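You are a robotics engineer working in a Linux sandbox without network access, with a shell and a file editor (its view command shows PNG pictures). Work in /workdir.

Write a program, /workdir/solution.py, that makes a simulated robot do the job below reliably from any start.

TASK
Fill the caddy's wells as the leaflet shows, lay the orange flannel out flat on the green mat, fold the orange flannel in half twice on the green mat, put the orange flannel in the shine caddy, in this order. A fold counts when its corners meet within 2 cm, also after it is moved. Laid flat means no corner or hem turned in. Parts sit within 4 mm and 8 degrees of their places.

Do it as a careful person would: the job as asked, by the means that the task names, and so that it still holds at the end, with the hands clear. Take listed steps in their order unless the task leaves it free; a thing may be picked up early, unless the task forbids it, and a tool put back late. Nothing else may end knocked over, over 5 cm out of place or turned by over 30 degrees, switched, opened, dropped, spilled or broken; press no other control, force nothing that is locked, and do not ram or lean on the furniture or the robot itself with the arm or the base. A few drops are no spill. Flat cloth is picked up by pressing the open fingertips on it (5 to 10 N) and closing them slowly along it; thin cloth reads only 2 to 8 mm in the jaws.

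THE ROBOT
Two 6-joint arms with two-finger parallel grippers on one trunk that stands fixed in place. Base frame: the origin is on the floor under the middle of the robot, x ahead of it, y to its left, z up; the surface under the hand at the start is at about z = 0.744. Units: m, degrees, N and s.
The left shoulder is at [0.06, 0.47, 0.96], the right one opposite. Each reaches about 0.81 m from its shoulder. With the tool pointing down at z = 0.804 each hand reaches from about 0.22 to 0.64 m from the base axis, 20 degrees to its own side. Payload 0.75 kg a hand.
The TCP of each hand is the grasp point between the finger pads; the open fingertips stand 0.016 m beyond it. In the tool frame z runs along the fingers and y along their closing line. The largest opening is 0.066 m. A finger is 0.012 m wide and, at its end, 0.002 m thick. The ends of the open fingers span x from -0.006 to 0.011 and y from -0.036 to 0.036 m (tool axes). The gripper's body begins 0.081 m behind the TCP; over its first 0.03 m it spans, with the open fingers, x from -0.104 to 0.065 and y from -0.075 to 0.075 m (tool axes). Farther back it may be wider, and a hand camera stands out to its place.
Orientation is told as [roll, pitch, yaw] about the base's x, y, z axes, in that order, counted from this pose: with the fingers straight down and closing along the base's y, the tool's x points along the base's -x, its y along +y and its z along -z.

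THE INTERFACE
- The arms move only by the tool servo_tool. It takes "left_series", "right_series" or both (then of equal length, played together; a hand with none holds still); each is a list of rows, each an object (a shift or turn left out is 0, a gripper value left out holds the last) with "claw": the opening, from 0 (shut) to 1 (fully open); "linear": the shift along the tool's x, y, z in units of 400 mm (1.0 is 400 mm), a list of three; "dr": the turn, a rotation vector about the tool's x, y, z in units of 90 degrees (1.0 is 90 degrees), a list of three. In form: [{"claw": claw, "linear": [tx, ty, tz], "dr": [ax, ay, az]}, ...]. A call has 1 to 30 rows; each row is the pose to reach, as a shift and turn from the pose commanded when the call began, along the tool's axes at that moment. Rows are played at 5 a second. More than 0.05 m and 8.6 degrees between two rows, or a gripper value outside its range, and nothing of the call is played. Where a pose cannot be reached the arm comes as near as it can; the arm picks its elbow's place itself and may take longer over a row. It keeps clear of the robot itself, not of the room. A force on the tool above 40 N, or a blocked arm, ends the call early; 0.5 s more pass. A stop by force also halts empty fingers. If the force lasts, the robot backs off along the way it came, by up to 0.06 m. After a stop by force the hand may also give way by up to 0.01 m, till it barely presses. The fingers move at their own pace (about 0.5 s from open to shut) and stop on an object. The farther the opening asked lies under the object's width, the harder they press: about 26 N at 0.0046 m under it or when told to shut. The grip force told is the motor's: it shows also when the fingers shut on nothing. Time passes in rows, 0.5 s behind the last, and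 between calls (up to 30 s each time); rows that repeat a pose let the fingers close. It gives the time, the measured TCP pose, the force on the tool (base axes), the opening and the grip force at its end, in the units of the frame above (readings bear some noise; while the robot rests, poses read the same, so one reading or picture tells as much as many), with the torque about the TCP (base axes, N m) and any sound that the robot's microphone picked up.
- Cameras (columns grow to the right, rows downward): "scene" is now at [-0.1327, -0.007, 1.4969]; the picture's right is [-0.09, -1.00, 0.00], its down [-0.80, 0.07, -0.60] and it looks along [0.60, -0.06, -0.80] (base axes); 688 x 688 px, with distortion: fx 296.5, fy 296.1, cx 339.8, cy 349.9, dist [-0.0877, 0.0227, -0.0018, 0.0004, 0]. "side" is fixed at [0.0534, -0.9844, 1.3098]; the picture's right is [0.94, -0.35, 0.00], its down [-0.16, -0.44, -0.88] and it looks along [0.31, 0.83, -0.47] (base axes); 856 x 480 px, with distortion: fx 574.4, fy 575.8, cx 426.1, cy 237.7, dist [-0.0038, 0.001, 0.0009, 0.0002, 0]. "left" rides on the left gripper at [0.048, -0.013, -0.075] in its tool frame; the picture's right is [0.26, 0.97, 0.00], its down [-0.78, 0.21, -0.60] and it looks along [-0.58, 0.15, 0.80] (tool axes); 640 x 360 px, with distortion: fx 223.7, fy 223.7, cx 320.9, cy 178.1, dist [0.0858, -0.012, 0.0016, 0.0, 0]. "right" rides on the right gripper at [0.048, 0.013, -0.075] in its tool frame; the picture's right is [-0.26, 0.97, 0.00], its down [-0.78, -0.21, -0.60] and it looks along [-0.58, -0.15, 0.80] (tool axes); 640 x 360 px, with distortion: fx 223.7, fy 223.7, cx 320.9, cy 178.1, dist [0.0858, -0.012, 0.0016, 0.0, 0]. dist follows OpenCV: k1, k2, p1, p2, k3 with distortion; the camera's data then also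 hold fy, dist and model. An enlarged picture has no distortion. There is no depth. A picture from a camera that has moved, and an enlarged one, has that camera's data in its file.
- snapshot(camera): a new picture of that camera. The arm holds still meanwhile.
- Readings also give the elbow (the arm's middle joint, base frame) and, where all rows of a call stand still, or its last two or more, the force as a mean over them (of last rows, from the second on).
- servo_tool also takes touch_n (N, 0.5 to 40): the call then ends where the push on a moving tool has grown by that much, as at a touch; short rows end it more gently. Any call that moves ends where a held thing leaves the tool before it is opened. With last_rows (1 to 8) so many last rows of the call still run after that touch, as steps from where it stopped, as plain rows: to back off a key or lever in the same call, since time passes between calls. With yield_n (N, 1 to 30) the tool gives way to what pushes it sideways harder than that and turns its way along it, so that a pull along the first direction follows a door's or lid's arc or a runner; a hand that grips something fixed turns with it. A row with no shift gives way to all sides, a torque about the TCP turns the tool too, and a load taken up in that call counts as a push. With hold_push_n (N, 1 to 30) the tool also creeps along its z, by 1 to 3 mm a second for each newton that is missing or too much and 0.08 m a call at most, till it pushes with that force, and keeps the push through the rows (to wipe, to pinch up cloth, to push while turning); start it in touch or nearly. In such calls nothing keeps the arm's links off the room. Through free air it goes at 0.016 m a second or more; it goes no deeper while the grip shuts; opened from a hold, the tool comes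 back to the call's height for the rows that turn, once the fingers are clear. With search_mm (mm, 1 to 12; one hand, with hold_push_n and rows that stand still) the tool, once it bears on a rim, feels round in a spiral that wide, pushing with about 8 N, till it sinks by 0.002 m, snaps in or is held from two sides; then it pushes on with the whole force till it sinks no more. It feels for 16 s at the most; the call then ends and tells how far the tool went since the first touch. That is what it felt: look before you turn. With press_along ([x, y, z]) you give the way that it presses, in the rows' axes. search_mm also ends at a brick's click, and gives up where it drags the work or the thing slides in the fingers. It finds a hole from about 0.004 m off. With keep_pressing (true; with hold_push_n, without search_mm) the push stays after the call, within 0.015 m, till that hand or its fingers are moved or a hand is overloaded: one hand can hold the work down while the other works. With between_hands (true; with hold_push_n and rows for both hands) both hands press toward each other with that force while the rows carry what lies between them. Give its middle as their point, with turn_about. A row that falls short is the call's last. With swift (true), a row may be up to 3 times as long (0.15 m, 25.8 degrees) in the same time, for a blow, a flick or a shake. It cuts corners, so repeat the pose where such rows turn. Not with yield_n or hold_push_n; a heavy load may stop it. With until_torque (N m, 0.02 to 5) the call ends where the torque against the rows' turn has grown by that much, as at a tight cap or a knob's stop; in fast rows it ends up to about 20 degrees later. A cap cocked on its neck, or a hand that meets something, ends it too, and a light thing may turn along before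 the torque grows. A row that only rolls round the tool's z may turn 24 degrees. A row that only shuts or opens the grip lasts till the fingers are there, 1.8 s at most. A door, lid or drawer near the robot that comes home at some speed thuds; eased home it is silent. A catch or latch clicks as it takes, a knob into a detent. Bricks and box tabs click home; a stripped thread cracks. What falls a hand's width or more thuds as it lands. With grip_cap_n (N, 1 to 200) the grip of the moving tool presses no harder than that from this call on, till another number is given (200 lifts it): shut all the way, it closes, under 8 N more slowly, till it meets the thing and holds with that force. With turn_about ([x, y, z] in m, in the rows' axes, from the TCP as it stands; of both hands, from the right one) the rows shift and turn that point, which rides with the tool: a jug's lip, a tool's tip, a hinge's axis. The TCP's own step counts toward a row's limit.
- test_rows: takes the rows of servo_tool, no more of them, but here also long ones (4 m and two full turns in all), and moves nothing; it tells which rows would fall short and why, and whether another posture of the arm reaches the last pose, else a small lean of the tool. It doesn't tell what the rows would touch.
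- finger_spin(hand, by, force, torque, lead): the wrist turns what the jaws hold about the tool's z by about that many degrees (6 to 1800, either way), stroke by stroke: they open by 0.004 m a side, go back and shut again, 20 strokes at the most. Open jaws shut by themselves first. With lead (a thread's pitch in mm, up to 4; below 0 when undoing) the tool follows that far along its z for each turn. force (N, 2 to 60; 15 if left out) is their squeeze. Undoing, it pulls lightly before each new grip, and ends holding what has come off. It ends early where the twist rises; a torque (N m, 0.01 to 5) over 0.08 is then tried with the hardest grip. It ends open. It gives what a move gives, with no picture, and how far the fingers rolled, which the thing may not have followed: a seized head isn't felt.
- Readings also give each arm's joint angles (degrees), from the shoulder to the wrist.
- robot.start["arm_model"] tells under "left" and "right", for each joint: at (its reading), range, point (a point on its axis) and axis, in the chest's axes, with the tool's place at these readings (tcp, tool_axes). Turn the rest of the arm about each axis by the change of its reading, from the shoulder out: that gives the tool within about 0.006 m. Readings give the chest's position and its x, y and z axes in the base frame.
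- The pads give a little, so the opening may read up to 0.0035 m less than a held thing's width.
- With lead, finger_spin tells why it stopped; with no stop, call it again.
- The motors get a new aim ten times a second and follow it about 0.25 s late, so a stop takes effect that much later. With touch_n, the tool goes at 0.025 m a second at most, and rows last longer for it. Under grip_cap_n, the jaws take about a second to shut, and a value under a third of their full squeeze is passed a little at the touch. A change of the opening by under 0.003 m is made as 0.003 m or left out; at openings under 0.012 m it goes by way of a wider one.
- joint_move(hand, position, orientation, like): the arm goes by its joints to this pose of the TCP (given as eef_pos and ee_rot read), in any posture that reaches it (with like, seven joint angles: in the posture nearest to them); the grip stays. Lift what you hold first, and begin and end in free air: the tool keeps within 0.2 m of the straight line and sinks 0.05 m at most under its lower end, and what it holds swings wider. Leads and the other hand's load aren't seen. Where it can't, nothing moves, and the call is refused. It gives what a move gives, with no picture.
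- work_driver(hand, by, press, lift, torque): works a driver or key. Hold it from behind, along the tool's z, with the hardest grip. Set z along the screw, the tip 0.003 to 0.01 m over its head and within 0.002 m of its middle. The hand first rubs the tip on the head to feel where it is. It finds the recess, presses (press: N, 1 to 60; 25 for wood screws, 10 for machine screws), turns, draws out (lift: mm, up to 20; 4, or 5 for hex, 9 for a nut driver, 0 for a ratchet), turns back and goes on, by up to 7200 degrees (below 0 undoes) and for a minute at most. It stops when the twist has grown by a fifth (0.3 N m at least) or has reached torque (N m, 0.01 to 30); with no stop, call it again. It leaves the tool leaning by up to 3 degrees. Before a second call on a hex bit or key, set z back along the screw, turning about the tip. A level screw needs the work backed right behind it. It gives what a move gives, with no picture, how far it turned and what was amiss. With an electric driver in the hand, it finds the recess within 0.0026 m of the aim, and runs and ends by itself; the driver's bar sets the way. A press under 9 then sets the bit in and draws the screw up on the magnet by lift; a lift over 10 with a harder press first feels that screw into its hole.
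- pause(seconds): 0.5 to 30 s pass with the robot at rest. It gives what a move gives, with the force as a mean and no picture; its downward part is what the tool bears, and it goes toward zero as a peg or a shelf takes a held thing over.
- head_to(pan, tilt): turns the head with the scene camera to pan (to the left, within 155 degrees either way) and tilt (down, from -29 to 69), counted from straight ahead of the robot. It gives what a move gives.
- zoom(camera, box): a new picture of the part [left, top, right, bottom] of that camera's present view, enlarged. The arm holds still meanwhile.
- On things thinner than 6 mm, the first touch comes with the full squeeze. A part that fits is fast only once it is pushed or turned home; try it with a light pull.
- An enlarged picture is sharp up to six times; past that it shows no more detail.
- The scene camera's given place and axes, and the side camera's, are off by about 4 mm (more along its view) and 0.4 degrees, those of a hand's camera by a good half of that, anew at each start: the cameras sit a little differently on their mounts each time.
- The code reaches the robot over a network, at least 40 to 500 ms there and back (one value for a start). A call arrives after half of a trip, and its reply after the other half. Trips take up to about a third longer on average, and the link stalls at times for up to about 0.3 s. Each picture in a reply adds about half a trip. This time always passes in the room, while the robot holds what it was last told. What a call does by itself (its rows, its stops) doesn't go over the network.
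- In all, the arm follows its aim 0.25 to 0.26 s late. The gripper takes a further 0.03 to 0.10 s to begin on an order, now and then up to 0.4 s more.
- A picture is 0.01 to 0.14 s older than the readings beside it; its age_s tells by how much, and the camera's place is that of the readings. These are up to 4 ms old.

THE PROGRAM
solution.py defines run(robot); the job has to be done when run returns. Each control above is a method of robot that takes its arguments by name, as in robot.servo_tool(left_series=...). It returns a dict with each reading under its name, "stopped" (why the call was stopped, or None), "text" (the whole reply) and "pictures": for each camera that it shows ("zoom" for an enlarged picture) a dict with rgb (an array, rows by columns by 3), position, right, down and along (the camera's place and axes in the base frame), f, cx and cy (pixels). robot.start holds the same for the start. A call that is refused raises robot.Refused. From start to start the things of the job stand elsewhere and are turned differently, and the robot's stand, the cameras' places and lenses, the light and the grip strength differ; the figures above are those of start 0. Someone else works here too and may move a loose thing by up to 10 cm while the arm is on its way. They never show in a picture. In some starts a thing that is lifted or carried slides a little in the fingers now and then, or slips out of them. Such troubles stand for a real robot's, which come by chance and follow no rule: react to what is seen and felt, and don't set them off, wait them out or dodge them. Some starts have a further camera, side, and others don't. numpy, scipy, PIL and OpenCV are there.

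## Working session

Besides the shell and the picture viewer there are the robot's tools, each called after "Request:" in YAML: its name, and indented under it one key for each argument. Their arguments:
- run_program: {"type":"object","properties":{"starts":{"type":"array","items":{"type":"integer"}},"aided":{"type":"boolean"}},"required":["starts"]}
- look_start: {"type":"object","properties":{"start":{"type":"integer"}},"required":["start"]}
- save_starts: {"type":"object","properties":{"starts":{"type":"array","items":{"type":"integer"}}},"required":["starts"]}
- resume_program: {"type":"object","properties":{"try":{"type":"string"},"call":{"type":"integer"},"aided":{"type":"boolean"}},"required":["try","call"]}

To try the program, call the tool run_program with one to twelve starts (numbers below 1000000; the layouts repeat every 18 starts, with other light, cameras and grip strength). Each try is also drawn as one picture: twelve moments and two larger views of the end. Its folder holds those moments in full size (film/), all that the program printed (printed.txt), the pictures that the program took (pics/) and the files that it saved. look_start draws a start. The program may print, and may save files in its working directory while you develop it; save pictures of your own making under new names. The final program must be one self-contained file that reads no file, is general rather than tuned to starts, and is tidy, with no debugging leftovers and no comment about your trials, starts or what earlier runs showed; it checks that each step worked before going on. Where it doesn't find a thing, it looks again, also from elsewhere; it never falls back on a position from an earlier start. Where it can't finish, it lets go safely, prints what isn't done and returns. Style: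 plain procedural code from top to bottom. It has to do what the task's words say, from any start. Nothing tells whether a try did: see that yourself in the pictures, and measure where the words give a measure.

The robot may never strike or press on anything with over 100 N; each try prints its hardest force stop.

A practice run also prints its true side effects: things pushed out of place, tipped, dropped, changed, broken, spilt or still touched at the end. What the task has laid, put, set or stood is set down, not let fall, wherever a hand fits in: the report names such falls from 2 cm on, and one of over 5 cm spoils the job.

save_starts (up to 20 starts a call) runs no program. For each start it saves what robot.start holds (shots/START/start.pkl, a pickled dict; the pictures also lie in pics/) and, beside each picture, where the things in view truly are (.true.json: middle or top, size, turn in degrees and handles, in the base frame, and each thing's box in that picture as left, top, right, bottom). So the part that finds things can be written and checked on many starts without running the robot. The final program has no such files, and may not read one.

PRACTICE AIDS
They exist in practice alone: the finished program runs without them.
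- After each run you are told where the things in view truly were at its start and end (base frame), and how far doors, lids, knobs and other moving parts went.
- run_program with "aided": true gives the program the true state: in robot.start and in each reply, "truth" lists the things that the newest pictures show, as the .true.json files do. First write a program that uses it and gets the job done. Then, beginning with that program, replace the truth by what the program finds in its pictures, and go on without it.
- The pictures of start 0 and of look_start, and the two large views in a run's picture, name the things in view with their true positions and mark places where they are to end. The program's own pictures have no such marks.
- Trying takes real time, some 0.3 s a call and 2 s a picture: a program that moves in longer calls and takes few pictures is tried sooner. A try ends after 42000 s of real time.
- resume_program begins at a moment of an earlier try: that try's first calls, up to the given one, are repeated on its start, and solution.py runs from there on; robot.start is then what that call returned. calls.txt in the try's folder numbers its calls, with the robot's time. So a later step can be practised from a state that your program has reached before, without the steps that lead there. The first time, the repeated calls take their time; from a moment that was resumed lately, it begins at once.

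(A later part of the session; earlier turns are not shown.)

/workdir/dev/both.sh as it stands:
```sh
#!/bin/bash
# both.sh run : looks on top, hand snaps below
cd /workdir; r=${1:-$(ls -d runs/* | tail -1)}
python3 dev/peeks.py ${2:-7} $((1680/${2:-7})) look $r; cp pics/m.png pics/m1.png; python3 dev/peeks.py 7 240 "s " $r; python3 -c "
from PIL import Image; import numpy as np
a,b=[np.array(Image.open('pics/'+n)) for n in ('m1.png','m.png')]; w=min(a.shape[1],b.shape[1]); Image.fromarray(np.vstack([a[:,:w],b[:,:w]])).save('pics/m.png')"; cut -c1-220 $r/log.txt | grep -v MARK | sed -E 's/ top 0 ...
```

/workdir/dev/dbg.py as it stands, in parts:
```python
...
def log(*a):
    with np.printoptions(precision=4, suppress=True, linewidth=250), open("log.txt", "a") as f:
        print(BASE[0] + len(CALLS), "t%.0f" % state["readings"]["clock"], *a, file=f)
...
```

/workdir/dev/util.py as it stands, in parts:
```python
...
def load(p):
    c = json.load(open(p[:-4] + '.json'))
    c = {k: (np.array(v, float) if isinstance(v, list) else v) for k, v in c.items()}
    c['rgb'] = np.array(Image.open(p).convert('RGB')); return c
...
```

```bash
cd /workdir && cat dev/50_flatten.py dev/60_fold.py
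```

```text
# ---------------------------------------------------------------- laying the flannel flat

DIAGONAL = FLANNEL * math.sqrt(2)
BEAK = 0.034  # how far inside a corner it is pinched, across its diagonal
BEAK_WIDTH = 0.04
UPRIGHT = {hand: 0 for hand in HANDS}
LEFT = np.array([0.0, 1.0, 0.0])


def work_place():
    """The frame on the mat where the flannel is laid: as near the middle between the arms as the mat allows."""
    wanted = to_frame(state["mat"], [0.39, 0.0, 0.0])
    return np.r_[from_frame(state["mat"], np.clip(wanted, -0.025, 0.025))[:2], state["mat"][2]]


def lane():
    """A point between the arms, clear of the caddy and of the bench's edge."""
    return np.array([max(state["mat"][0] - 0.08, 0.34), max(state["mat"][1] + 0.01, 0.0), MAT_Z])


def is_flat(flannel):
    return flannel["gaps"].max() < 0.009 and flannel["sides"].min() > 0.955 * FLANNEL and flannel["area"] > 0.95 * FLANNEL ** 2


def lies_on_mat(flannel):
    return np.abs(to_frame(state["mat"], flannel["box"])[:, :2]).max() < MAT_HALF


def tip_grip(hand, tip, depth=BEAK, slants=(0, 15, -15, 30, -30, 45, -45, 60, -60)):
    """A pose that raises a ridge along the middle of a tip, or as nearly along it as the arm allows, or None."""
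    point = tip["point"] + depth * tip["inward"]
    if np.all(np.abs(to_frame(state["caddy"], point)[:2]) < CADDY_HALF + 0.03):
        return None
    for slant, pitch in itertools.product(slants, (0, 12, 24)):
        facing = bearing(tip["inward"]) + math.radians(slant)
        pose = pressing(hand, point, facing, pitch) if abs(wrapped(facing - bearing(outward(hand, point)))) < 2.6 else None
        if pose is not None and apart({hand: pose, other(hand): state["goal"][other(hand)]}):
            return pose
    return None


def take(hand, tip, pose):
    """Pinches a tip, moving inward as the jaws gather the cloth. False if they stay empty."""
    approach({hand: pose})
    state["slant"][hand] = wrapped(facing_of(hand) - bearing(tip["inward"]))
    return pinch({hand: pose}, {hand: STYLE["gather"] * tip["inward"]}, BEAK_WIDTH)


def put_down(hands):
    """Stands the hands on the bench where they are and smooths out the tips that they hold."""
    for pitch in (0, 12, 24):
        poses = {hand: pressing(hand, held_point(hand), facing_of(hand), pitch)
                 or tips_at(surface_at(held_point(hand)), state["goal"][hand][1]) for hand in hands}
        if apart({**goals(HANDS), **poses}):
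            break
    unpinch(poses, {hand: -STYLE["ungather"] * heading(facing_of(hand) - state["slant"][hand]) for hand in hands}, BEAK_WIDTH + 0.008, 5.0)
    park(hands)


def trail(hand, end):
    """Lifts the held flannel till it hangs free and trails it to the left, so that a corner lies farthest behind."""
    point, start = held_point(hand), np.array([end[0], max(end[1] - 0.55, state["mat"][1] - 0.13), 0.0])
    facing = -math.pi / 2 + state["slant"][hand] if hand == "left" else math.pi / 2
    rolls = [wrapped(angle - bearing(outward(hand, place))) for angle, place in ((facing_of(hand), point), (facing, start))]
    path = []
    for share, z in ((0.0, 0.86), (0.1, 1.0), (0.3, 1.12), (0.6, 1.13), (1.0, 1.11)):
        place = at_height(point + share * (start - point), z)
        path.append(carrying(hand, place, bearing(outward(hand, place)) + rolls[0] + share * (rolls[1] - rolls[0])))
    follow({hand: path}, step=0.035)
    peek([hand], "hang")
    follow({hand: [carrying(hand, at_height(start + share * (end - start), MAT_Z + height), facing)
                   for share, height in ((0.3, 0.3), (0.58, 0.23), (0.82, 0.11), (0.93, 0.035), (1.0, 0.012))]}, step=0.025)
    peek([hand], "laid")
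    return holding([hand])


def side_by_side(middle, across, span, turns, pitches=UPRIGHT):
    """Poses of both hands, span apart on a line with a bearing, each turned from it by its own angle."""
    for least in range(0, 50, 6):
        poses = {hand: carrying(hand, middle + SIDE[hand] * span / 2 * heading(across), across + turns[hand],
                                pitches[hand] * heading(across + turns[hand]), least) for hand in HANDS}
        if apart(poses):
            break
    return poses


def follow_all(poses, step):
    follow({hand: [pair[hand] for pair in poses] for hand in poses[0]}, step=step)


def stretch():
    """Lifts what both hands hold and draws it taut. Gives the span, and the hands' turns from the line between them."""
    middle, line = (held_point("left") + held_point("right")) / 2, held_point("left") - held_point("right")
    span, across, high = np.linalg.norm(line), bearing(line), at_height(lane(), 1.03)
    turns = {hand: facing_of(hand) - across for hand in HANDS}
    follow_all([side_by_side(middle + np.array([share, share, rise]) * (high - middle),
                              across + share * wrapped(math.pi / 2 - across), span - 0.01, turns)
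                 for share, rise in ((0.0, 0.2), (0.1, 0.6), (0.4, 0.95), (0.7, 1.0), (1.0, 1.0))], 0.03)
    for span in np.arange(span + 0.005, DIAGONAL, 0.015):
        go(side_by_side(high, math.pi / 2, span, turns))
        reached = np.linalg.norm(tips_of("left") - tips_of("right"))
        log("STRETCH %.3f %.3f" % (span, reached), [opening(hand) for hand in HANDS])
        if reached < span - 0.01 or not holding(HANDS):
            break
    peek(HANDS, "hang")
    return reached, turns


def spread(end, way, length, span, turns):
    """Lays down what hangs this long from both hands, which go forward (way 1) or back (-1) and finish about end."""
    ahead = way * heading(state["mat"][2])
    follow_all([side_by_side(end - short * ahead + height * UP, state["mat"][2] + math.pi / 2, span, turns)
                 for short, height in ((length + 0.08, length + 0.03), (length, length - 0.015), (0.07, 0.055),
                                       (0.025, 0.022), (0.0, 0.012))], 0.02)
    peek(HANDS, "laid")
    return holding(HANDS)


def next_corner(point, tip):
    """How likely a tip is the corner next to the one that is pinched at a point."""
    line = at_height(point - tip["point"], 0.0)
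    angle = abs(wrapped(bearing(line) - bearing(tip["inward"])))
    return (tip["corner"] + 0.02) / (1 + ((np.linalg.norm(line) - 0.242) / 0.025) ** 4 + ((angle - 0.72) / 0.35) ** 4)


def first_tip(flannel):
    """The tip for the left hand to begin with, its grip, and whether the right hand can then take the next corner."""
    options = []
    for tip in flannel["tips"]:
        pose = tip_grip("left", tip)
        if pose is not None:
            point = tip["point"] + BEAK * tip["inward"]
            partner = max([next_corner(point, second) for second in flannel["tips"]
                           if unit(point - second["point"])[1] > 0.35 and tip_grip("right", second)], default=0.0)
            paired = min(partner, tip["corner"]) > 0.18
            options.append((tip["corner"] + paired * (1 + partner) + np.linalg.norm(tip["point"] - flannel["middle"]),
                            tip, pose, paired))
    return max(options, key=lambda option: option[0], default=(0, None, None, False))[1:]


def second_tip(flannel, least):
    """The tip for the right hand and its grip: the next corner if it shows this well, else the farthest tip."""
    point = held_point("left")
    options = [(tip, tip_grip("right", tip)) for tip in flannel["tips"] if tip["point"][1] < point[1] - 0.06]
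    return max([option for option in options if option[1] is not None], default=(None, None), key=lambda option: (
        max(next_corner(point, option[0]), least), np.linalg.norm(option[0]["point"] - point) + 0.03 * option[0]["corner"]))


def drag_over(hand, flannel, point):
    """Takes the reachable tip that is farthest from a point and trails the flannel by it."""
    for tip in sorted(flannel["tips"], key=lambda tip: -np.linalg.norm(tip["point"] - point) - 0.03 * tip["corner"]):
        pose = tip_grip(hand, tip)
        if pose is not None:
            return take(hand, tip, pose) and trail(hand, at_height(lane(), 0.0) * [1, 0, 0] + (0.33 if hand == "left" else 0.15) * LEFT)
    return False


def open_out(flannel):
    """Gets two neighbouring corners into the hands and spreads the flannel by them.

    Where none show, a trailed flannel gives opposite corners, and spread by these it lies as a triangle."""
    tip, pose, paired = first_tip(flannel)
    log("FIRST", None if tip is None else (tip["point"], tip["corner"]), paired)
    if tip is None:
        drag_over("right", flannel, np.array([0.4, -1.0, 0.0]))
        return
    end = np.array([lane()[0], 0.33 + 0.4 * lane()[1], 0.0])
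    if not take("left", tip, pose) or not (paired or trail("left", end)):
        return
    if not paired and tip["corner"] < 0.4:
        put_down(["left"])
        if not drag_over("left", seen("look drag")[0], end):
            return
    for least in (0.0 if paired else 0.3, 0.0):
        tip, pose = second_tip(seen("look held")[0], least)
        log("SECOND", None if tip is None else (tip["point"], tip["corner"], next_corner(held_point("left"), tip)))
        if tip is None or not take("right", tip, pose):
            return
        way = np.sign(np.cross(tip["inward"], held_point("right") - held_point("left"))[2])
        span, turns = stretch()
        if not holding(HANDS):
            return
        if span < 0.255:
            spread(from_frame(work_place(), [way * 0.097, 0.0, MAT_Z]), way, FLANNEL - 0.03, span, turns)
            return
        if not spread(lane() + [0.09, 0.0, 0.0], 1, DIAGONAL / 2, span, turns):
            return
        put_down(["right"])


def release():
    """Lays down whatever the hands hold and clears them away."""
    held = [hand for hand in HANDS if holding([hand]) and opening(hand) < 0.015]
    if len(held) == 1 and held_point(held[0])[2] > MAT_Z + 0.06:
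        park([other(held[0])])
        trail(held[0], np.array([lane()[0], 0.33 if held[0] == "left" else 0.15, 0.0]))
    if held:
        put_down(held)
    park(HANDS)


def lay_flat():
    state["slant"] = {hand: 0.0 for hand in HANDS}
    for count in range(STYLE["rounds"]):
        flannel = seen("look round%d" % count)[0]
        if is_flat(flannel) and not STYLE.get("again"):
            return flannel
        open_out(flannel)
        release()
    return seen("look last")[0]


def slide_flannel(flannel, shift):
    """Draws the flat flannel along by the two corners that lead."""
    box = flannel["box"]
    corners = dict(zip(HANDS, (box[0], box[3]) if shift[0] > 0 else (box[1], box[2])))
    points = {hand: corner + 0.035 * level(box.mean(0) - corner) for hand, corner in corners.items()}
    return drag(points, {hand: -SIDE[hand] * math.radians(70) for hand in HANDS}, shift)


# ---------------------------------------------------------------- folding

HEM = 0.03  # how much of a hem is gathered into the jaws
HEM_WIDTH = 0.04


def hem_points(corner, along, inset):
    return corner + inset * unit(along - corner)


def fold_over(starts, ends, facings, height, push, doubled=()):
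    """Pinches a hem at points, carries it over to points on the opposite hem, lets go and strokes it flat."""
    way = level(sum(ends.values()) - sum(starts.values()))
    poses = {hand: pressing(hand, starts[hand] + (HEM - HEM_WIDTH / 2) * way, facings[hand]) for hand in starts}
    approach(poses)
    if not pinch(poses, {hand: (HEM_WIDTH / 2 + 0.001) * way for hand in poses}, HEM_WIDTH, push, doubled, 0.02 * UP + 0.015 * way):
        return False
    cloth("up")
    log("THICK", [thickness(hand) for hand in poses])

    def held_at(share, z, beyond=0.0):
        return {hand: carrying(hand, at_height((1 - share) * (starts[hand] + HEM * way) + share * (ends[hand] - STYLE["reach"] * way) + beyond * way,
                                               MAT_Z + z), facings[hand]) for hand in poses}

    follow_all([held_at(share, z) for share, z in ((0.25, 0.068), (0.45, 0.095))], 0.016)
    peek(poses, "hang")
    follow_all([held_at(share, z) for share, z in ((0.6, 0.09), (0.8, 0.062), (0.95, 0.032), (1.0, height + 0.006))], 0.014)
    settle(poses, 0.001, 2)
    go(held_at(1.0, height))
    peek(poses, "laid")
    held = holding(poses)
    go(held_at(1.0, height, HEM_WIDTH / 2), step=0.004, jaws=HEM_WIDTH)
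    cloth("open")
    follow_all([held_at(1.0, height, HEM_WIDTH / 2 + 0.02), held_at(1.0, height, HEM_WIDTH / 2 + 0.04)], 0.007)
    peek(poses, "swept")
    go(held_at(1.0, 0.08, HEM_WIDTH / 2 + 0.04), step=0.02)
    return held


def first_fold(flannel):
    """Both hands bring the near hem onto the far one."""
    box = flannel["box"]
    sides = {"left": (1, 2, 0, 3), "right": (2, 1, 3, 0)}
    starts = {hand: hem_points(box[a], box[b], STYLE["e1"]) for hand, (a, b, _, _) in sides.items()}
    ends = {hand: hem_points(box[a], box[b], STYLE["e1"]) for hand, (_, _, a, b) in sides.items()}
    return fold_over(starts, ends, {hand: bearing(starts[other(hand)] - starts[hand]) for hand in HANDS}, STYLE["z1"], 8.0)


def stroke(hand, start, end):
    """Passes the fingertips just over the folded flannel, so that they push over what stands up."""
    facing = min((bearing(end - start), bearing(start - end)), key=lambda angle: abs(wrapped(angle - bearing(outward(hand, start)))))
    poses = [carrying(hand, at_height(start + share * (end - start), MAT_Z + STYLE["z3"]), facing) for share in (0, 0.5, 1)]
    approach({hand: poses[0]}, 0.05)
    go({hand: poses[0]}, 0.005 * UP, step=0.015, jaws=0.025)
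    settle([hand], 0.001, 2)
    follow({hand: poses}, step=0.008)
    go(goals([hand]), 0.07 * UP, step=0.02)


def second_fold(flannel, hand):
    """One hand brings the short hem on its side onto the other one, held near the open corner."""
    box = flannel["box"]
    corner, closed, target, beside = (box[k] for k in ((3, 2, 0, 1) if hand == "right" else (0, 1, 3, 2)))
    if not fold_over({hand: hem_points(corner, closed, STYLE["e2"])}, {hand: hem_points(target, beside, STYLE["e2"])},
                     {hand: bearing(corner - closed)}, STYLE["z2"], 10.0, [hand]):
        return False
    park([hand]); seen("look carried")
    way, back = unit(target - corner), unit(target - beside)
    stroke(other(hand), beside - 0.095 * way + 0.06 * back, beside + 0.0 * back)
    return True
```

```bash
cd /workdir && cat dev/old_fold5.py dev/dbg.py dev/e22.py dev/e32.py dev/e33.py dev/last.sh
```

```text
# ---------------------------------------------------------------- folding

HEM = 0.044  # how far from a hem the finger stands toward which the other one gathers it
HEM_WIDTH = 0.036
FLAP = 0.012  # how far a pinched hem then sticks out of the jaws
SIDE_GAP = 0.018  # how far from its ends a hem is pinched
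# Reach and height of the hands as they lay down the free half. Its hem has to brush the mat first, or it tucks under.
BRUSH = ((-0.087, 0.248), (0.008, 0.222), (0.053, 0.19), (0.093, 0.152), (0.133, 0.122), (0.173, 0.1))


def far_hand():
    """The hand on whose side the doubled flannel is taken up: it takes the far corner there."""
    return "left" if state["mat"][1] < 0 else "right"


def fold_place(x, y, way, width):
    """The frame at the middle of the hems of a folded flannel that lies on the mat, as near to x and y as it can."""
    cloth = corners_of((0, 0, way - state["mat"][2]), (FLANNEL / 4, width / 2), 0.0)
    room = MAT_HALF - 0.008 - np.abs(cloth).max(0)
    middle = from_frame(state["mat"], np.clip(to_frame(state["mat"], [x, y, 0.0]), -room, room))
    return np.r_[(middle - FLANNEL / 4 * heading(way))[:2], way]


def rear_corners(box, way):
    """The two corners that lie farthest back from a direction, by the hands on whose side they are."""
    rear = sorted(box, key=lambda corner: corner @ heading(way))[:2]
    return dict(zip(HANDS, sorted(rear, key=lambda corner: corner @ heading(way - math.pi / 2))))


def line_of(points):
    """The middle, bearing and length of the line from the right hand's point to the left hand's."""
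    line = at_height(points["left"] - points["right"], 0.0)
    return (points["left"] + points["right"]) / 2, bearing(line), np.linalg.norm(line)


def free_corners(place, width):
    """The corners of the end that has been laid down at a place, or None if they are not spread there."""
    region = corners_of(np.r_[from_frame(place, [0.04, 0, 0])[:2], place[2]], (0.09, width / 2 + 0.04), CLOTH_Z)
    flannel = map_flannel(scene_zoom(region), region.min(0), region.max(0))
    VIEWS[-1][1]["tag"] = "look free"
    if flannel is None:
        return None
    along = to_frame(place, flannel["grid"])[..., 0]
    flannel["mask"] &= along < along[flannel["mask"]].min() + 0.075
    outline = outline_of(flannel)
    corners = rear_corners(fit_box(outline), place[2])
    gap = max(np.linalg.norm(outline - corner, axis=1).min() for corner in corners.values())
    tucked = np.abs(stripe_depths(flannel, corners["left"], corners["right"]) - FIRST_STRIPE).max()
    log("FREE", np.ravel([to_frame(place, c)[:2] for c in corners.values()]), "gap %.3f" % gap, stripe_depths(flannel, corners["left"], corners["right"]), "true", to_frame(place, cloth())[:, :2].ravel())
    return corners if max(gap, tucked) < 0.01 and abs(line_of(corners)[2] - width) < 0.015 else None


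def hem_hold(point, across, grip):
    """Poses of the hands that hold a hem, with its middle at a point."""
    return side_by_side(point, across, grip["span"], grip["turns"], grip["pitches"])


def hem_press(point, across, grip, tilt=np.zeros(3)):
    return {hand: pressing(hand, point + SIDE[hand] * grip["span"] / 2 * heading(across), across + grip["turns"][hand],
                           grip["pitches"][hand], tilt) for hand in HANDS}


def pinch_hem(hands, middle, across, grip, jaws, push, doubled=()):
    """Raises a ridge along a hem: the inner fingers stand still, and the outer ones gather the hem toward them."""
    ahead = heading(across - math.pi / 2)
    poses = {hand: hem_press(middle + (STYLE["inset"] + jaws / 2) * ahead, across, grip, STYLE["pre"] * (hand in doubled) * ahead)[hand] for hand in hands}
    approach({hand: shifted(poses[hand], 0.015 * SIDE[hand] * heading(across)) for hand in hands})
    return pinch(poses, {hand: (jaws / 2 + 0.002) * ahead for hand in hands}, jaws, push, doubled)


def fold_over(middle, across, place, grip):
    """Lifts the flannel by the hem in the hands, lays its free half at a place and brings the hem back onto the free one."""
    last, start = place[2] + math.pi / 2, from_frame(place, [-0.06, 0.0, MAT_Z + 0.27])
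    lifted = middle + 0.11 * heading(across - math.pi / 2)
    follow_all([hem_hold(at_height(lifted, MAT_Z + 0.17), across, grip)]
               + [hem_hold(at_height(lifted + share * (start - lifted), start[2]), across + share * wrapped(last - across), grip)
                  for share in np.linspace(0, 1, 5)], 0.025)
    for lower in (0.0, 0.007, -0.005, 0.014):
        path = [hem_hold(from_frame(place, [reach, 0.0, MAT_Z + height - (lower + grip["lower"]) * (reach < 0.1)]), last, grip) for reach, height in BRUSH]
        follow_all([hem_hold(start, last, grip), path[0]], 0.025)
        peek(HANDS, "hang")
        follow_all(path[1:], 0.06)
        corners = free_corners(place, grip["span"] + 2 * SIDE_GAP)
        if corners is not None or not holding(HANDS):
            break
        go(hem_hold(from_frame(place, [0.09, 0.0, start[2]]), last, grip))
    if corners is None or not holding(HANDS):
        return False
    mark("free")
    middle, across, _ = line_of(corners)
    ahead = heading(across - math.pi / 2)
    follow_all([hem_hold(at_height(middle + (FLAP + reach) * ahead, MAT_Z + height), across, grip)
                for reach, height in ((0.1, 0.07), (0.05, 0.038), (0.02, 0.026), (0.0, 0.021))], 0.014)
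    poses = hem_press(middle + FLAP * ahead, across, grip, STYLE["roll"] * ahead)
    go(poses, 0.02 * UP, step=0.008)
    settle(HANDS, 0.001, 2)
    peek(HANDS, "laid")
    unpinch(poses, {hand: -STYLE["out"] * ahead for hand in HANDS}, STYLE["open"], 8.0)
    return True


def first_fold(flannel):
    """The hands face each other over the near hem."""
    place = fold_place(0.40, -0.05 * SIDE[far_hand()], state["mat"][2], FLANNEL)
    middle, across, width = line_of(rear_corners(flannel["box"], place[2]))
    grip = {"span": width - 2 * SIDE_GAP, "turns": {"left": math.pi, "right": 0.0}, "pitches": {hand: 14 for hand in HANDS}, "lower": 0.0}
    return pinch_hem(HANDS, middle, across, grip, HEM_WIDTH, 8.0) and fold_over(middle, across, place, grip)


def second_fold(flannel):
    """Both hands face along the short hem. The near one takes both layers first and then leans back to make room."""
    far, near = far_hand(), other(far_hand())
    place = fold_place(0.38, 0.0, state["mat"][2] - SIDE[far] * math.radians(STYLE["way"]), FLANNEL / 2)
    middle, across, width = line_of(rear_corners(flannel["box"], -SIDE[far] * math.pi / 2))
    grip = {"span": width - 2 * SIDE_GAP, "turns": {hand: math.pi * (far == "right") for hand in HANDS},
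            "pitches": {far: 0, near: 34}, "lower": STYLE["lower"]}
    return pinch_hem(HANDS, middle, across, grip, STYLE["jaws"], STYLE["push"], [near]) and fold_over(middle, across, place, grip)


import pickle, time, copy, base64, zlib
CALLS = []
VIEWS = []
MARKS = {}
BASE = [0]
_command = command
def command(name, **arguments):
    try:
        reply = _command(name, **arguments)
    except state["robot"].Refused as e:
        log("REFUSED", name, str(e)[:200]); raise
    if reply.get("truth"):
        state.setdefault("truth", {}).update({t["name"]: t for t in reply["truth"]})
    CALLS.append((name, arguments, {k: v for k, v in reply.items() if k not in ("pictures",)}))
    if reply.get("stopped"): log("STOPPED", name, str(reply["stopped"])[:150])
    return reply
def _keep(f):
    def g(*a, **k):
        v = f(*a, **k); VIEWS.append((len(CALLS), dict({k: x for k, x in v.items() if k != "rgb"}, truth=dict(state.get("truth", {}))))); return v
    return g
hand_view, scene_zoom, scene_view = _keep(hand_view), _keep(scene_zoom), _keep(scene_view)
def log(*a):
    with np.printoptions(precision=4, suppress=True, linewidth=250), open("log.txt", "a") as f:
        print(BASE[0] + len(CALLS), "t%.0f" % state["readings"]["clock"], *a, file=f)
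def thing(name):
    return state.get("truth", {}).get(name) or [t for t in state["robot"].start["truth"] if t["name"] == name][0]
def show(hand, tag=""):
    p, R = hand_pose(hand); g, G = state["goal"][hand]; r = state["readings"]
    log(tag, hand, p, "miss", np.round((p - g) * 1000, 1), np.round(np.degrees(turn_between(G, R)), 1), "F", r[hand + "_wrist_force"], "w", r[hand + "_grip_width"], r[hand + "_finger_force"])
def _plain():
    s = {k: v for k, v in state.items() if k not in ("robot", "lens", "readings")}
    s["lens"] = dict({k: v for k, v in state["lens"].items() if k not in ("rgb", "colours")}, shape=state["lens"]["rgb"].shape)
    s["readings"] = {k: v for k, v in state["readings"].items() if k not in ("pictures", "text", "truth")}
    return copy.deepcopy(s)
def mark(name):
    MARKS[name] = (BASE[0] + len(CALLS), _plain()); log("MARK", name); dump()
def restore(robot):
    n, s = pickle.loads(zlib.decompress(base64.b64decode(SAVED)))
    BASE[0] = n; state["push"] = {h: 0.0 for h in HANDS}; state.update(s); state["robot"] = robot
    state["lens"]["rgb"] = np.zeros(state["lens"]["shape"], np.uint8)
    log("RESTORED", robot.start.get("clock"))
def dump():
    pickle.dump((CALLS, VIEWS, _plain()), open("log.pkl", "wb")); pickle.dump(MARKS, open("marks.pkl", "wb"))
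def guarded(f):
    def run(robot):
        try:
            f(robot)
        except Exception:
            import traceback
            log(traceback.format_exc()); print(traceback.format_exc()[-400:])
        dump()
    return run
def prepare(robot):
    begin(robot)
    key = tuple(round(float(v), 2) for v in (state["lens"]["f"], state["lens"]["cx"]))
    known = [v for k, v in pickle.loads(zlib.decompress(base64.b64decode(CACHE))).items() if k[-2:] == key]
    park(HANDS)
    if known:
        state.update(known[0])
        for hand in HANDS: state["goal"][hand] = hand_pose(hand)
        log("cached calibration")
    else:
        survey()
        for hand in HANDS:
            calibrate(hand); park([hand])
        mark("calibrated")
def cloth(tag=""):
    t = thing("orange flannel"); c = np.array(t["own_corners"])
    log("CLOTH", tag, t["lies_open"], t["own_corners"], "top", t["top_z"], "sides", np.linalg.norm(c - np.roll(c, 1, 0), axis=1))
    return c + np.r_[state["mat"][:2] - thing("green mat")["top"][:2], 0]
def look(tag, centre=None, r=0.22):
    m = state["mat"] if centre is None else centre
    scene_zoom(corners_of([m[0], m[1], 0], (r, r), MAT_Z if centre is None else centre[2]))
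    return cloth(tag)
STYLE = {"roll": 3, "out": 0.028, "open": 0.04, "walk": (0.32, 0.87), "push": 11, "over": 0.02, "off": 0.0, "hem": 0.046, "jaws": 0.044, "far": 0.028, "near": 0.018, "pitch2": 38, "inset": 0.01, "pre": 1.5, "lower": 0.005, "way": 15, "stow": 0.03, "pitch": 10, "drag": 0.05, "tilt": 30, "gather": 0.015, "ungather": 0.025, "rounds": 4}
PEEK = set()
def pairs(c): return np.round(1000 * np.sort([np.linalg.norm(a - b) for i, a in enumerate(c) for b in c[:i]]))
def seen(tag):
    f = look_at_flannel(); VIEWS[-1][1]["tag"] = tag
    c = cloth("%s area %.3f sides %s gaps %s" % (tag, f["area"] / FLANNEL ** 2, np.round(f["sides"] * 1000), np.round(f["gaps"] * 1000))); mark(tag)
    log("PAIRS", pairs(c))
    return f, c
def peek(hands, tag):
    for hand in hands:
        if tag in ("push", "shut", "up", "laid", "opened", "swept"):
            r = state["readings"]; g = state["goal"][hand]
            log("  ", tag, hand, tips_of(hand), "miss", np.round((hand_pose(hand)[0] - g[0]) * 1000, 1), "lean %.0f" % math.degrees(math.acos(min(-g[1][2, 2], 1))), "Fz", r[hand + "_wrist_force"][2], "w", r[hand + "_grip_width"], r[hand + "_finger_force"])
        if tag in PEEK and tag not in ("hang", "laid"): hand_view(hand, (140, 30, 500, 270)); VIEWS[-1][1]["tag"] = "s " + tag + " " + hand
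    if tag in ("down", "opened") and "both" in PEEK:
        state["lens"] = state["lens"]; scene_zoom(corners_of([0.38, 0, 0], (0.01, 0.01), MAT_Z)); cloth(tag)
    if tag in PEEK and tag in ("hang", "laid"):
        m = np.mean([tips_of(h) for h in hands], 0); m[2] = (m[2] + MAT_Z) / 2
        scene_zoom(corners_of([m[0], m[1], 0], (0.2, 0.2), m[2])); VIEWS[-1][1]["tag"] = "look " + tag; cloth(tag)

@guarded
def run(robot):
    restore(robot)
    f, c = seen("look")
    slide_flannel(f, np.array([0.022, -0.03, 0.0])); park(HANDS)
    f, c = seen("look slid")
    PEEK.update(["laid"]); STYLE.update(reach=0.035, e1=0.025, e2=0.04, z1=0.009, z2=0.012, z3=0.014)
    assert first_fold(f); park(HANDS)
    f, c = seen("look fold1")
    assert second_fold(f, "right"); park(HANDS)
    f, c = seen("look fold2")

def snap(hand, tag):
    hand_view(hand); VIEWS[-1][1]["tag"] = "s " + tag; cloth(tag)

def fold_end(hand, a, b, a2, b2, V):
    u, ha, hb = unit(b - a), unit(a2 - a), unit(b2 - b)
    L, w, e = V["L"], V["w"], V["e"]
    pose = pressing(hand, a + e * ha + (L - w / 2) * u, bearing(ha), 0)
    approach({hand: pose})
    log("PINCH", pinch({hand: pose}, {hand: (w / 2 + 0.001) * u}, w, V["push"], [hand]), thickness(hand))
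    snap(hand, "up")
    start, end = a + e * ha + L * u, b + e * hb - (L + V["short"]) * u
    r = np.linalg.norm(end - start) / 2
    path = []
    for t in np.linspace(0, math.pi, 9)[1:]:
        point = at_height(start + (1 - math.cos(t)) / 2 * (end - start), MAT_Z + V["z"] + (V["apex"] * r - V["z"]) * math.sin(t))
        path.append(carrying(hand, point, bearing(ha) + t / math.pi * wrapped(bearing(hb) - bearing(ha)), -V["roll"] * min(1, t / 2.2) * u))
    follow({hand: path[:4]}, step=0.016); peek([hand], "hang")
    follow({hand: path[4:]}, step=0.014); settle([hand], 0.001, 2); peek([hand], "laid")
    snap(hand, "laid"); mark("laid")
    pose = state["goal"][hand]
    follow({hand: [shifted(pose, V["open"] / 2 * u)]}, step=0.004, jaws=V["open"])
    snap(hand, "open")
    follow({hand: [shifted(pose, (V["open"] / 2 + 0.045) * u + V["rise"] * UP)]}, step=0.008)
    snap(hand, "swept")
    go(goals([hand]), 0.07 * UP, step=0.02)
    park([hand])

@guarded
def run(robot):
    restore(robot)
    f, c = seen("look"); box = f["box"]
    PEEK.update(["hang", "laid"])
    V = dict(L=0.03, w=0.04, e=0.045, push=10, short=0.0, z=0.016, apex=0.8, roll=0, open=0.04, rise=0.004)
    fold_end("right", box[2], box[1], box[3], box[0], V)
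    f, c = seen("look fold2")

def stroke(hand, start, end, z, jaws):
    way = level(end - start)
    facing = min((bearing(way), bearing(-way)), key=lambda a: abs(wrapped(a - bearing(outward(hand, start)))))
    poses = [carrying(hand, at_height(start + s * (end - start), MAT_Z + z), facing) for s in (0, 0.5, 1)]
    approach({hand: poses[0]}, 0.05)
    go({hand: poses[0]}, 0.005 * UP, step=0.015, jaws=jaws); settle([hand], 0.001, 2); go({hand: poses[0]}); peek([hand], "laid")
    follow({hand: poses[1:]}, step=0.008); peek([hand], "swept")
    go(goals([hand]), 0.07 * UP, step=0.02)
    park([hand])

@guarded
def run(robot):
    restore(robot)
    stroke("left", np.array([0.345, -0.012, 0]), np.array([0.425, 0.095, 0]), 0.011, 0.025)
    f, c = seen("look a")
    stroke("left", np.array([0.345, 0.0, 0]), np.array([0.345, 0.11, 0]), 0.009, 0.05)
    f, c = seen("look b")
#!/bin/bash
# last.sh [cols] [exclude] : compact log + the tagged pictures of the last run
cd /workdir; dev/sh.sh 4 "CLOTH (hang|swept)|^push|^up ${2:+|$2}" 2>/dev/null; python3 dev/peeks.py ${1:-4} 300 "${3:-look}" $(ls -d runs/* | tail -1) >/dev/null
```

View /workdir/start0/pics/000_scene.png

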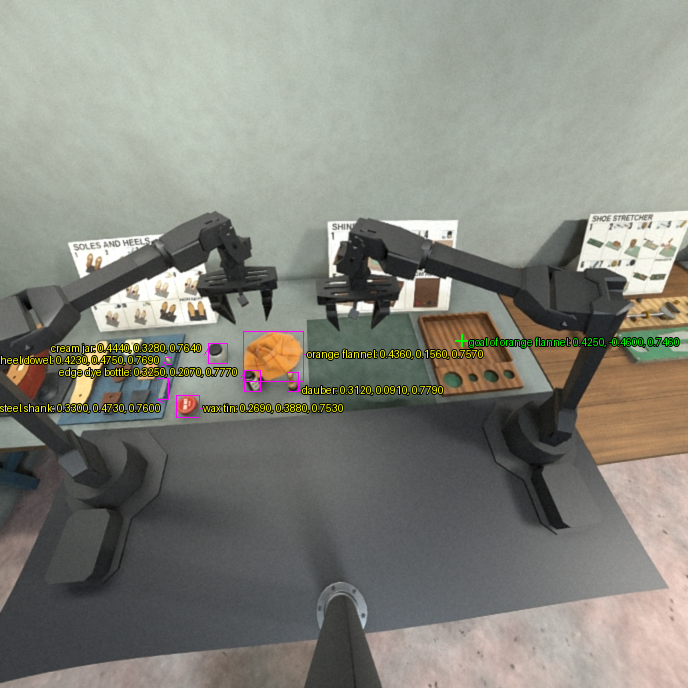

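```bash
cd /workdir && ls runs | tail -8 && cat dev/resume.py dev/sh.sh && grep -n "MARK\|CLOTH look\|out of reach" runs/065_start12/log.txt | cut -c1-260; grep -n "out of reach" runs/065_start12/calls.txt | head -3 | cut -c1-400; python3 - <<'E'
import pickle
C,V,S=pickle.load(open('/workdir/runs/065_start12/log.pkl','rb'))
n=0
for i,(name,a,r) in enumerate(C):
    if 'out of reach' in r.get('text',''):
        t=r['text']; k=t.find('out of reach'); print(i,name,t[max(0,k-200):k+400].replace('\n',' | ')); n+=1
        if n>2: break
E
```

```text
058_start12
059_start12
060_start12
061_start12
062_start12
063_start12
064_start12
065_start12
import sys, pickle, base64, zlib
m = pickle.load(open(sys.argv[1] + '/marks.pkl', 'rb'))[sys.argv[2]]
open('/workdir/dev/_state.py', 'w').write('\nSAVED = %r\n' % base64.b64encode(zlib.compress(pickle.dumps(m))))
print('call', m[0], 'clock', m[1]['readings']['clock'])
#!/bin/bash
# sh.sh [cols] [exclude] : montage and log of the last run
cd /workdir; R=$(ls -d runs/* | tail -1); dev/both.sh $R ${1:-6} >/dev/null; grep -v -E "REFUSED|File|~|CLOTH  0|MARK|RESTORED${2:+|$2}" $R/log.txt | sed -E 's/ top [01].*//; s/area.*sides//; s/^[0-9]+ t[0-9]+ +//; s/\b0\.([0-9])/.\1/g; s/  +/ /g'
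2:390 t678 CLOTH look area 1.035 sides [272. 273. 277. 273.] gaps [1. 3. 1. 0.] 0.98 [[0.233, 0.078, 0.747], [0.505, 0.074, 0.746], [0.502, -0.201, 0.747], [0.227, -0.193, 0.745]] top 0.751 sides [0.2711 0.272  0.275  0.2751]
3:390 t678 MARK look
5:404 t703 CLOTH look slid area 1.032 sides [273. 272. 274. 274.] gaps [1. 3. 1. 0.] 0.98 [[0.26, 0.061, 0.747], [0.53, 0.045, 0.746], [0.519, -0.23, 0.748], [0.243, -0.208, 0.745]] top 0.753 sides [0.2695 0.2705 0.2752 0.2769]
6:404 t703 MARK look slid
22:428 t744 CLOTH look fold1 area 0.475 sides [244. 115. 310. 135.] gaps [ 2. 23.  9.  2.] 0.46 [[0.517, 0.015, 0.755], [0.525, 0.041, 0.745], [0.545, -0.231, 0.747], [0.518, -0.232, 0.764]] top 0.773 sides [0.2472 0.029  0.2727 0.0319]
23:428 t744 MARK look fold1
37:463 t800 CLOTH look carried area 0.265 sides [156. 122. 148. 131.] gaps [25.  1.  9.  0.] 0.26 [[0.523, 0.065, 0.756], [0.528, 0.088, 0.745], [0.557, 0.032, 0.748], [0.521, 0.052, 0.77]] top 0.778 sides [0.0192 0.026  0.0631 0.0467]
38:463 t800 MARK look carried
40:472 t820 CLOTH look fold2 area 0.246 sides [130. 136. 127. 143.] gaps [ 2.  5.  0. 17.] 0.25 [[0.556, 0.094, 0.754], [0.572, 0.107, 0.743], [0.547, 0.047, 0.752], [0.544, 0.092, 0.768]] top 0.777 sides [0.0185 0.0234 0.0656 0.0479]
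41:472 t820 MARK look fold2
23 servo_tool , 8.0] | left_ft_torque: [-2.63, 0.21, -0.48] | left_grip_width: 0.0399 | left_finger_force: 0.0 | left_joint angles: [64.2, 42.1, 0.0, 85.5, -3.4, 52.0, -25.5] | left_elbow: [0.1672, 0.2491, 1.1429] | left hand out of reach, approached as far as the arm can: row 2 (row 2: the arm would meet the robot's body; short by 0.003 m and 0.0 degrees) | right_eef_pos: [0.2604, -0.1858, 0.7626] | right_ee_rot: [0.9, -0.4, 88.3] | right_wrist_force: [-1.1, -22.2, 12.0] | right_ft_torque: [1.51, -0.08, 0.0] | right_grip_width: 0.0394 | right_finger_force: 0.0 | right_joint angles: [54.3, 24.3, 0.0, 121.0, 1.7, 34.9, -35.4] | right_e
24 servo_tool 2, 9.2] | left_ft_torque: [-3.14, 0.38, -0.48] | left_grip_width: 0.035 | left_finger_force: 0.1 | left_joint angles: [64.2, 42.1, 0.0, 85.5, -3.7, 52.1, -25.3] | left_elbow: [0.1672, 0.2491, 1.1429] | left hand out of reach, approached as far as the arm can: row 1 (row 1: the arm would meet the robot's body; short by 0.004 m and 0.0 degrees) | right_eef_pos: [0.2612, -0.1858, 0.7625] | right_ee_rot: [1.0, -0.1, 88.5] | right_wrist_force: [-8.7, -31.6, 9.6] | right_ft_torque: [2.89, -0.53, 0.09] | right_grip_width: 0.0354 | right_finger_force: 0.1 | right_joint angles: [54.2, 24.5, 0.0, 120.6, 1.5, 35.5, -35.6] | right_e
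```

```bash
cd /workdir && python3 - <<'E'
import pickle,re,glob
C,V,S=pickle.load(open('/workdir/runs/065_start12/log.pkl','rb'))
for i in range(20,30):
    name,a,r=C[i]
    t=r.get('text','')
    print(i,name,len(a.get('left_series',[])),r.get('clock'),r.get('left_eef_pos'),r.get('right_eef_pos'),r.get('stopped'), re.findall(r'\w+ hand out of reach.*',t), [round(x*400,1) for x in a['left_series'][-1]['linear']] if 'left_series' in a else '')
print(C[23][2]['text'][-900:])
seen=set()
for f in sorted(glob.glob('runs/*/log.pkl')):
    try: C=pickle.load(open(f,'rb'))[0]
    except Exception as e: continue
    for i,c in enumerate(C):
        try: name,a,r=c
        except: break
        for m in re.findall(r'\w+ hand out of reach.*',r.get('text','')):
            k=re.sub(r'[\d.]+','#',m)[:150]
            if k not in seen:
                seen.add(k); n=len(a.get('left_series',a.get('right_series',[])))
                print(f,i,n,'dt %.2f'%(r['clock']-C[i-1][2].get('clock',0)),m[:260])
E
```

```text
20 servo_tool 1 713.8 [0.2787, 0.0386, 0.7629] [0.2602, -0.1878, 0.7643] None [] [-12.3, -2.7, -14.7]
21 servo_tool 1 714.8 [0.279, 0.0386, 0.7635] [0.2599, -0.1866, 0.7646] None [] [0.2, -8.1, 0.9]
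22 servo_tool 1 715.7 [0.2791, 0.0375, 0.7611] [0.2603, -0.1858, 0.7628] None [] [5.9, -3.7, 17.8]
23 servo_tool 4 716.9 [0.2791, 0.0373, 0.7607] [0.2604, -0.1858, 0.7626] None ["left hand out of reach, approached as far as the arm can: row 2 (row 2: the arm would meet the robot's body; short by 0.003 m and 0.0 degrees)"] [2.7, -0.4, 5.7]
24 servo_tool 14 718.5 [0.2802, 0.0385, 0.7604] [0.2612, -0.1858, 0.7625] None ["left hand out of reach, approached as far as the arm can: row 1 (row 1: the arm would meet the robot's body; short by 0.004 m and 0.0 degrees)"] [-1.3, 22.8, 5.0]
25 servo_tool 1 720.2 [0.2799, 0.0388, 0.7607] [0.263, -0.1857, 0.7625] None [] [0.0, 0.0, 0.0]
26 servo_tool 4 721.8 [0.2805, 0.0388, 0.7608] [0.2629, -0.1857, 0.7626] None [] [-4.4, 3.6, -8.1]
27 servo_tool 3 723.2 [0.2963, 0.0371, 0.7809] [0.2767, -0.1868, 0.7825] None [] [-5.7, 21.4, -29.3]
28 servo_tool 9 725.8 [0.3911, 0.0223, 0.8574] [0.3647, -0.1994, 0.8581] None [] [-8.9, 91.7, -52.5]
29 servo_tool 13 729.3 [0.4998, 0.0105, 0.776] [0.4697, -0.1849, 0.7862] None [] [-3.3, 104.1, 87.6]
6.5, 8.0]
left_ft_torque: [-2.63, 0.21, -0.48]
left_grip_width: 0.0399
left_finger_force: 0.0
left_joint angles: [64.2, 42.1, 0.0, 85.5, -3.4, 52.0, -25.5]
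left_elbow: [0.1672, 0.2491, 1.1429]
left hand out of reach, approached as far as the arm can: row 2 (row 2: the arm would meet the robot's body; short by 0.003 m and 0.0 degrees)
right_eef_pos: [0.2604, -0.1858, 0.7626]
right_ee_rot: [0.9, -0.4, 88.3]
right_wrist_force: [-1.1, -22.2, 12.0]
right_ft_torque: [1.51, -0.08, 0.0]
right_grip_width: 0.0394
right_finger_force: 0.0
right_joint angles: [54.3, 24.3, 0.0, 121.0, 1.7, 34.9, -35.4]
right_elbow: [0.164, -0.326, 1.2089]
left joints allow a turn about the tool's z of: [0.0, -180.0]
right joints allow a turn about the tool's z of: [210.0, -140.0]
chest position: [-0.0003, -0.0001, 0.96]
chest axes: [[1.0, 0.0, 0.0002], [0.0, 1.0, 0.0], [-0.0002, 0.0, 1.0]]
head pan, tilt: [-0.1, 60.0]
runs/009_start11/log.pkl 105 23 dt 2.00 right hand out of reach, approached as far as the arm can: row 6 (row 6: the arm would meet the other arm; short by 0.003 m and 1.0 degrees)
runs/009_start11/log.pkl 106 16 dt 0.80 left hand out of reach, approached as far as the arm can: row 1 (row 1: the arm would meet the other arm; short by 0.023 m and 3.0 degrees)
runs/009_start11/log.pkl 107 4 dt 1.20 left hand out of reach, approached as far as the arm can: row 3 (row 3: the arm is stretched; short by 0.008 m and 3.0 degrees)
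runs/009_start11/log.pkl 129 24 dt 4.20 left hand out of reach, approached as far as the arm can: row 18 (row 18: joint 5 at its end (1 is at the shoulder); short by 0.005 m and 1.0 degrees)
runs/009_start11/log.pkl 134 4 dt 1.50 right hand out of reach, approached as far as the arm can: row 4 (row 4: the arm would meet the robot's body; short by 0.006 m and 0.0 degrees)
runs/024_start14/log.pkl 10 4 dt 13.70 left hand out of reach, approached as far as the arm can: row 3 (row 3: the arm would meet the robot's body; short by 0.009 m and 0.0 degrees)
runs/027_start22/log.pkl 201 2 dt 1.90 right hand out of reach, approached as far as the arm can: row 1 (row 1: the arm can't take that pose from this posture; short by 0.0 m and 3.0 degrees)
runs/030_start14/log.pkl 22 11 dt 2.70 left hand out of reach, approached as far as the arm can: row 10 (row 10: the arm can't take that pose from this posture; short by 0.021 m and 5.0 degrees)
runs/035_start12/log.pkl 56 20 dt 799.20 right hand out of reach, approached as far as the arm can: row 10 (row 10: joint 6 at its end (1 is at the shoulder); short by 0.006 m and 1.0 degrees)
```

```bash
cd /workdir && python3 - <<'E'
import pickle,re,glob
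C,V,S=pickle.load(open('/workdir/runs/065_start12/log.pkl','rb'))
for i in (19,22,23):
    r=C[i][2]; print(r['left_eef_pos'],r['left_ee_rot'],r['right_eef_pos'],r['right_ee_rot'])
for f,i in (('runs/009_start11/log.pkl',134),('runs/024_start14/log.pkl',10)):
    r=pickle.load(open(f,'rb'))[0][i][2]; print(r['left_eef_pos'],r['left_ee_rot'],r['right_eef_pos'],r['right_ee_rot'])
import numpy as np
np.set_printoptions(precision=4,suppress=True)
print(S['errors']['left'][:6],S['errors']['right'][:6])
E
grep -n "test_rows" -r dev/*.py | head
```

```text
[0.2773, 0.0396, 0.7618] [2.3, 1.9, -92.4] [0.2589, -0.1874, 0.763] [0.9, 0.2, 88.8]
[0.2791, 0.0375, 0.7611] [2.6, 0.9, -91.8] [0.2603, -0.1858, 0.7628] [0.9, -0.4, 88.2]
[0.2791, 0.0373, 0.7607] [2.6, 0.8, -91.8] [0.2604, -0.1858, 0.7626] [0.9, -0.4, 88.3]
[0.3738, -0.0015, 0.8346] [-0.3, -1.3, -66.8] [0.1911, 0.0038, 0.8542] [-9.1, -4.3, 100.8]
[0.2317, 0.5602, 0.8139] [-0.8, -1.4, 74.6] [0.2796, -0.6233, 1.0585] [-0.1, 0.2, -34.6]
[ 0.0353 -0.0117  0.0043 -0.0594  0.0129  0.0705] [ 0.0178 -0.0004  0.0086 -0.0268 -0.008   0.0747]
dev/e18.py:5:    return _command("test_rows", left_series=rows)
```

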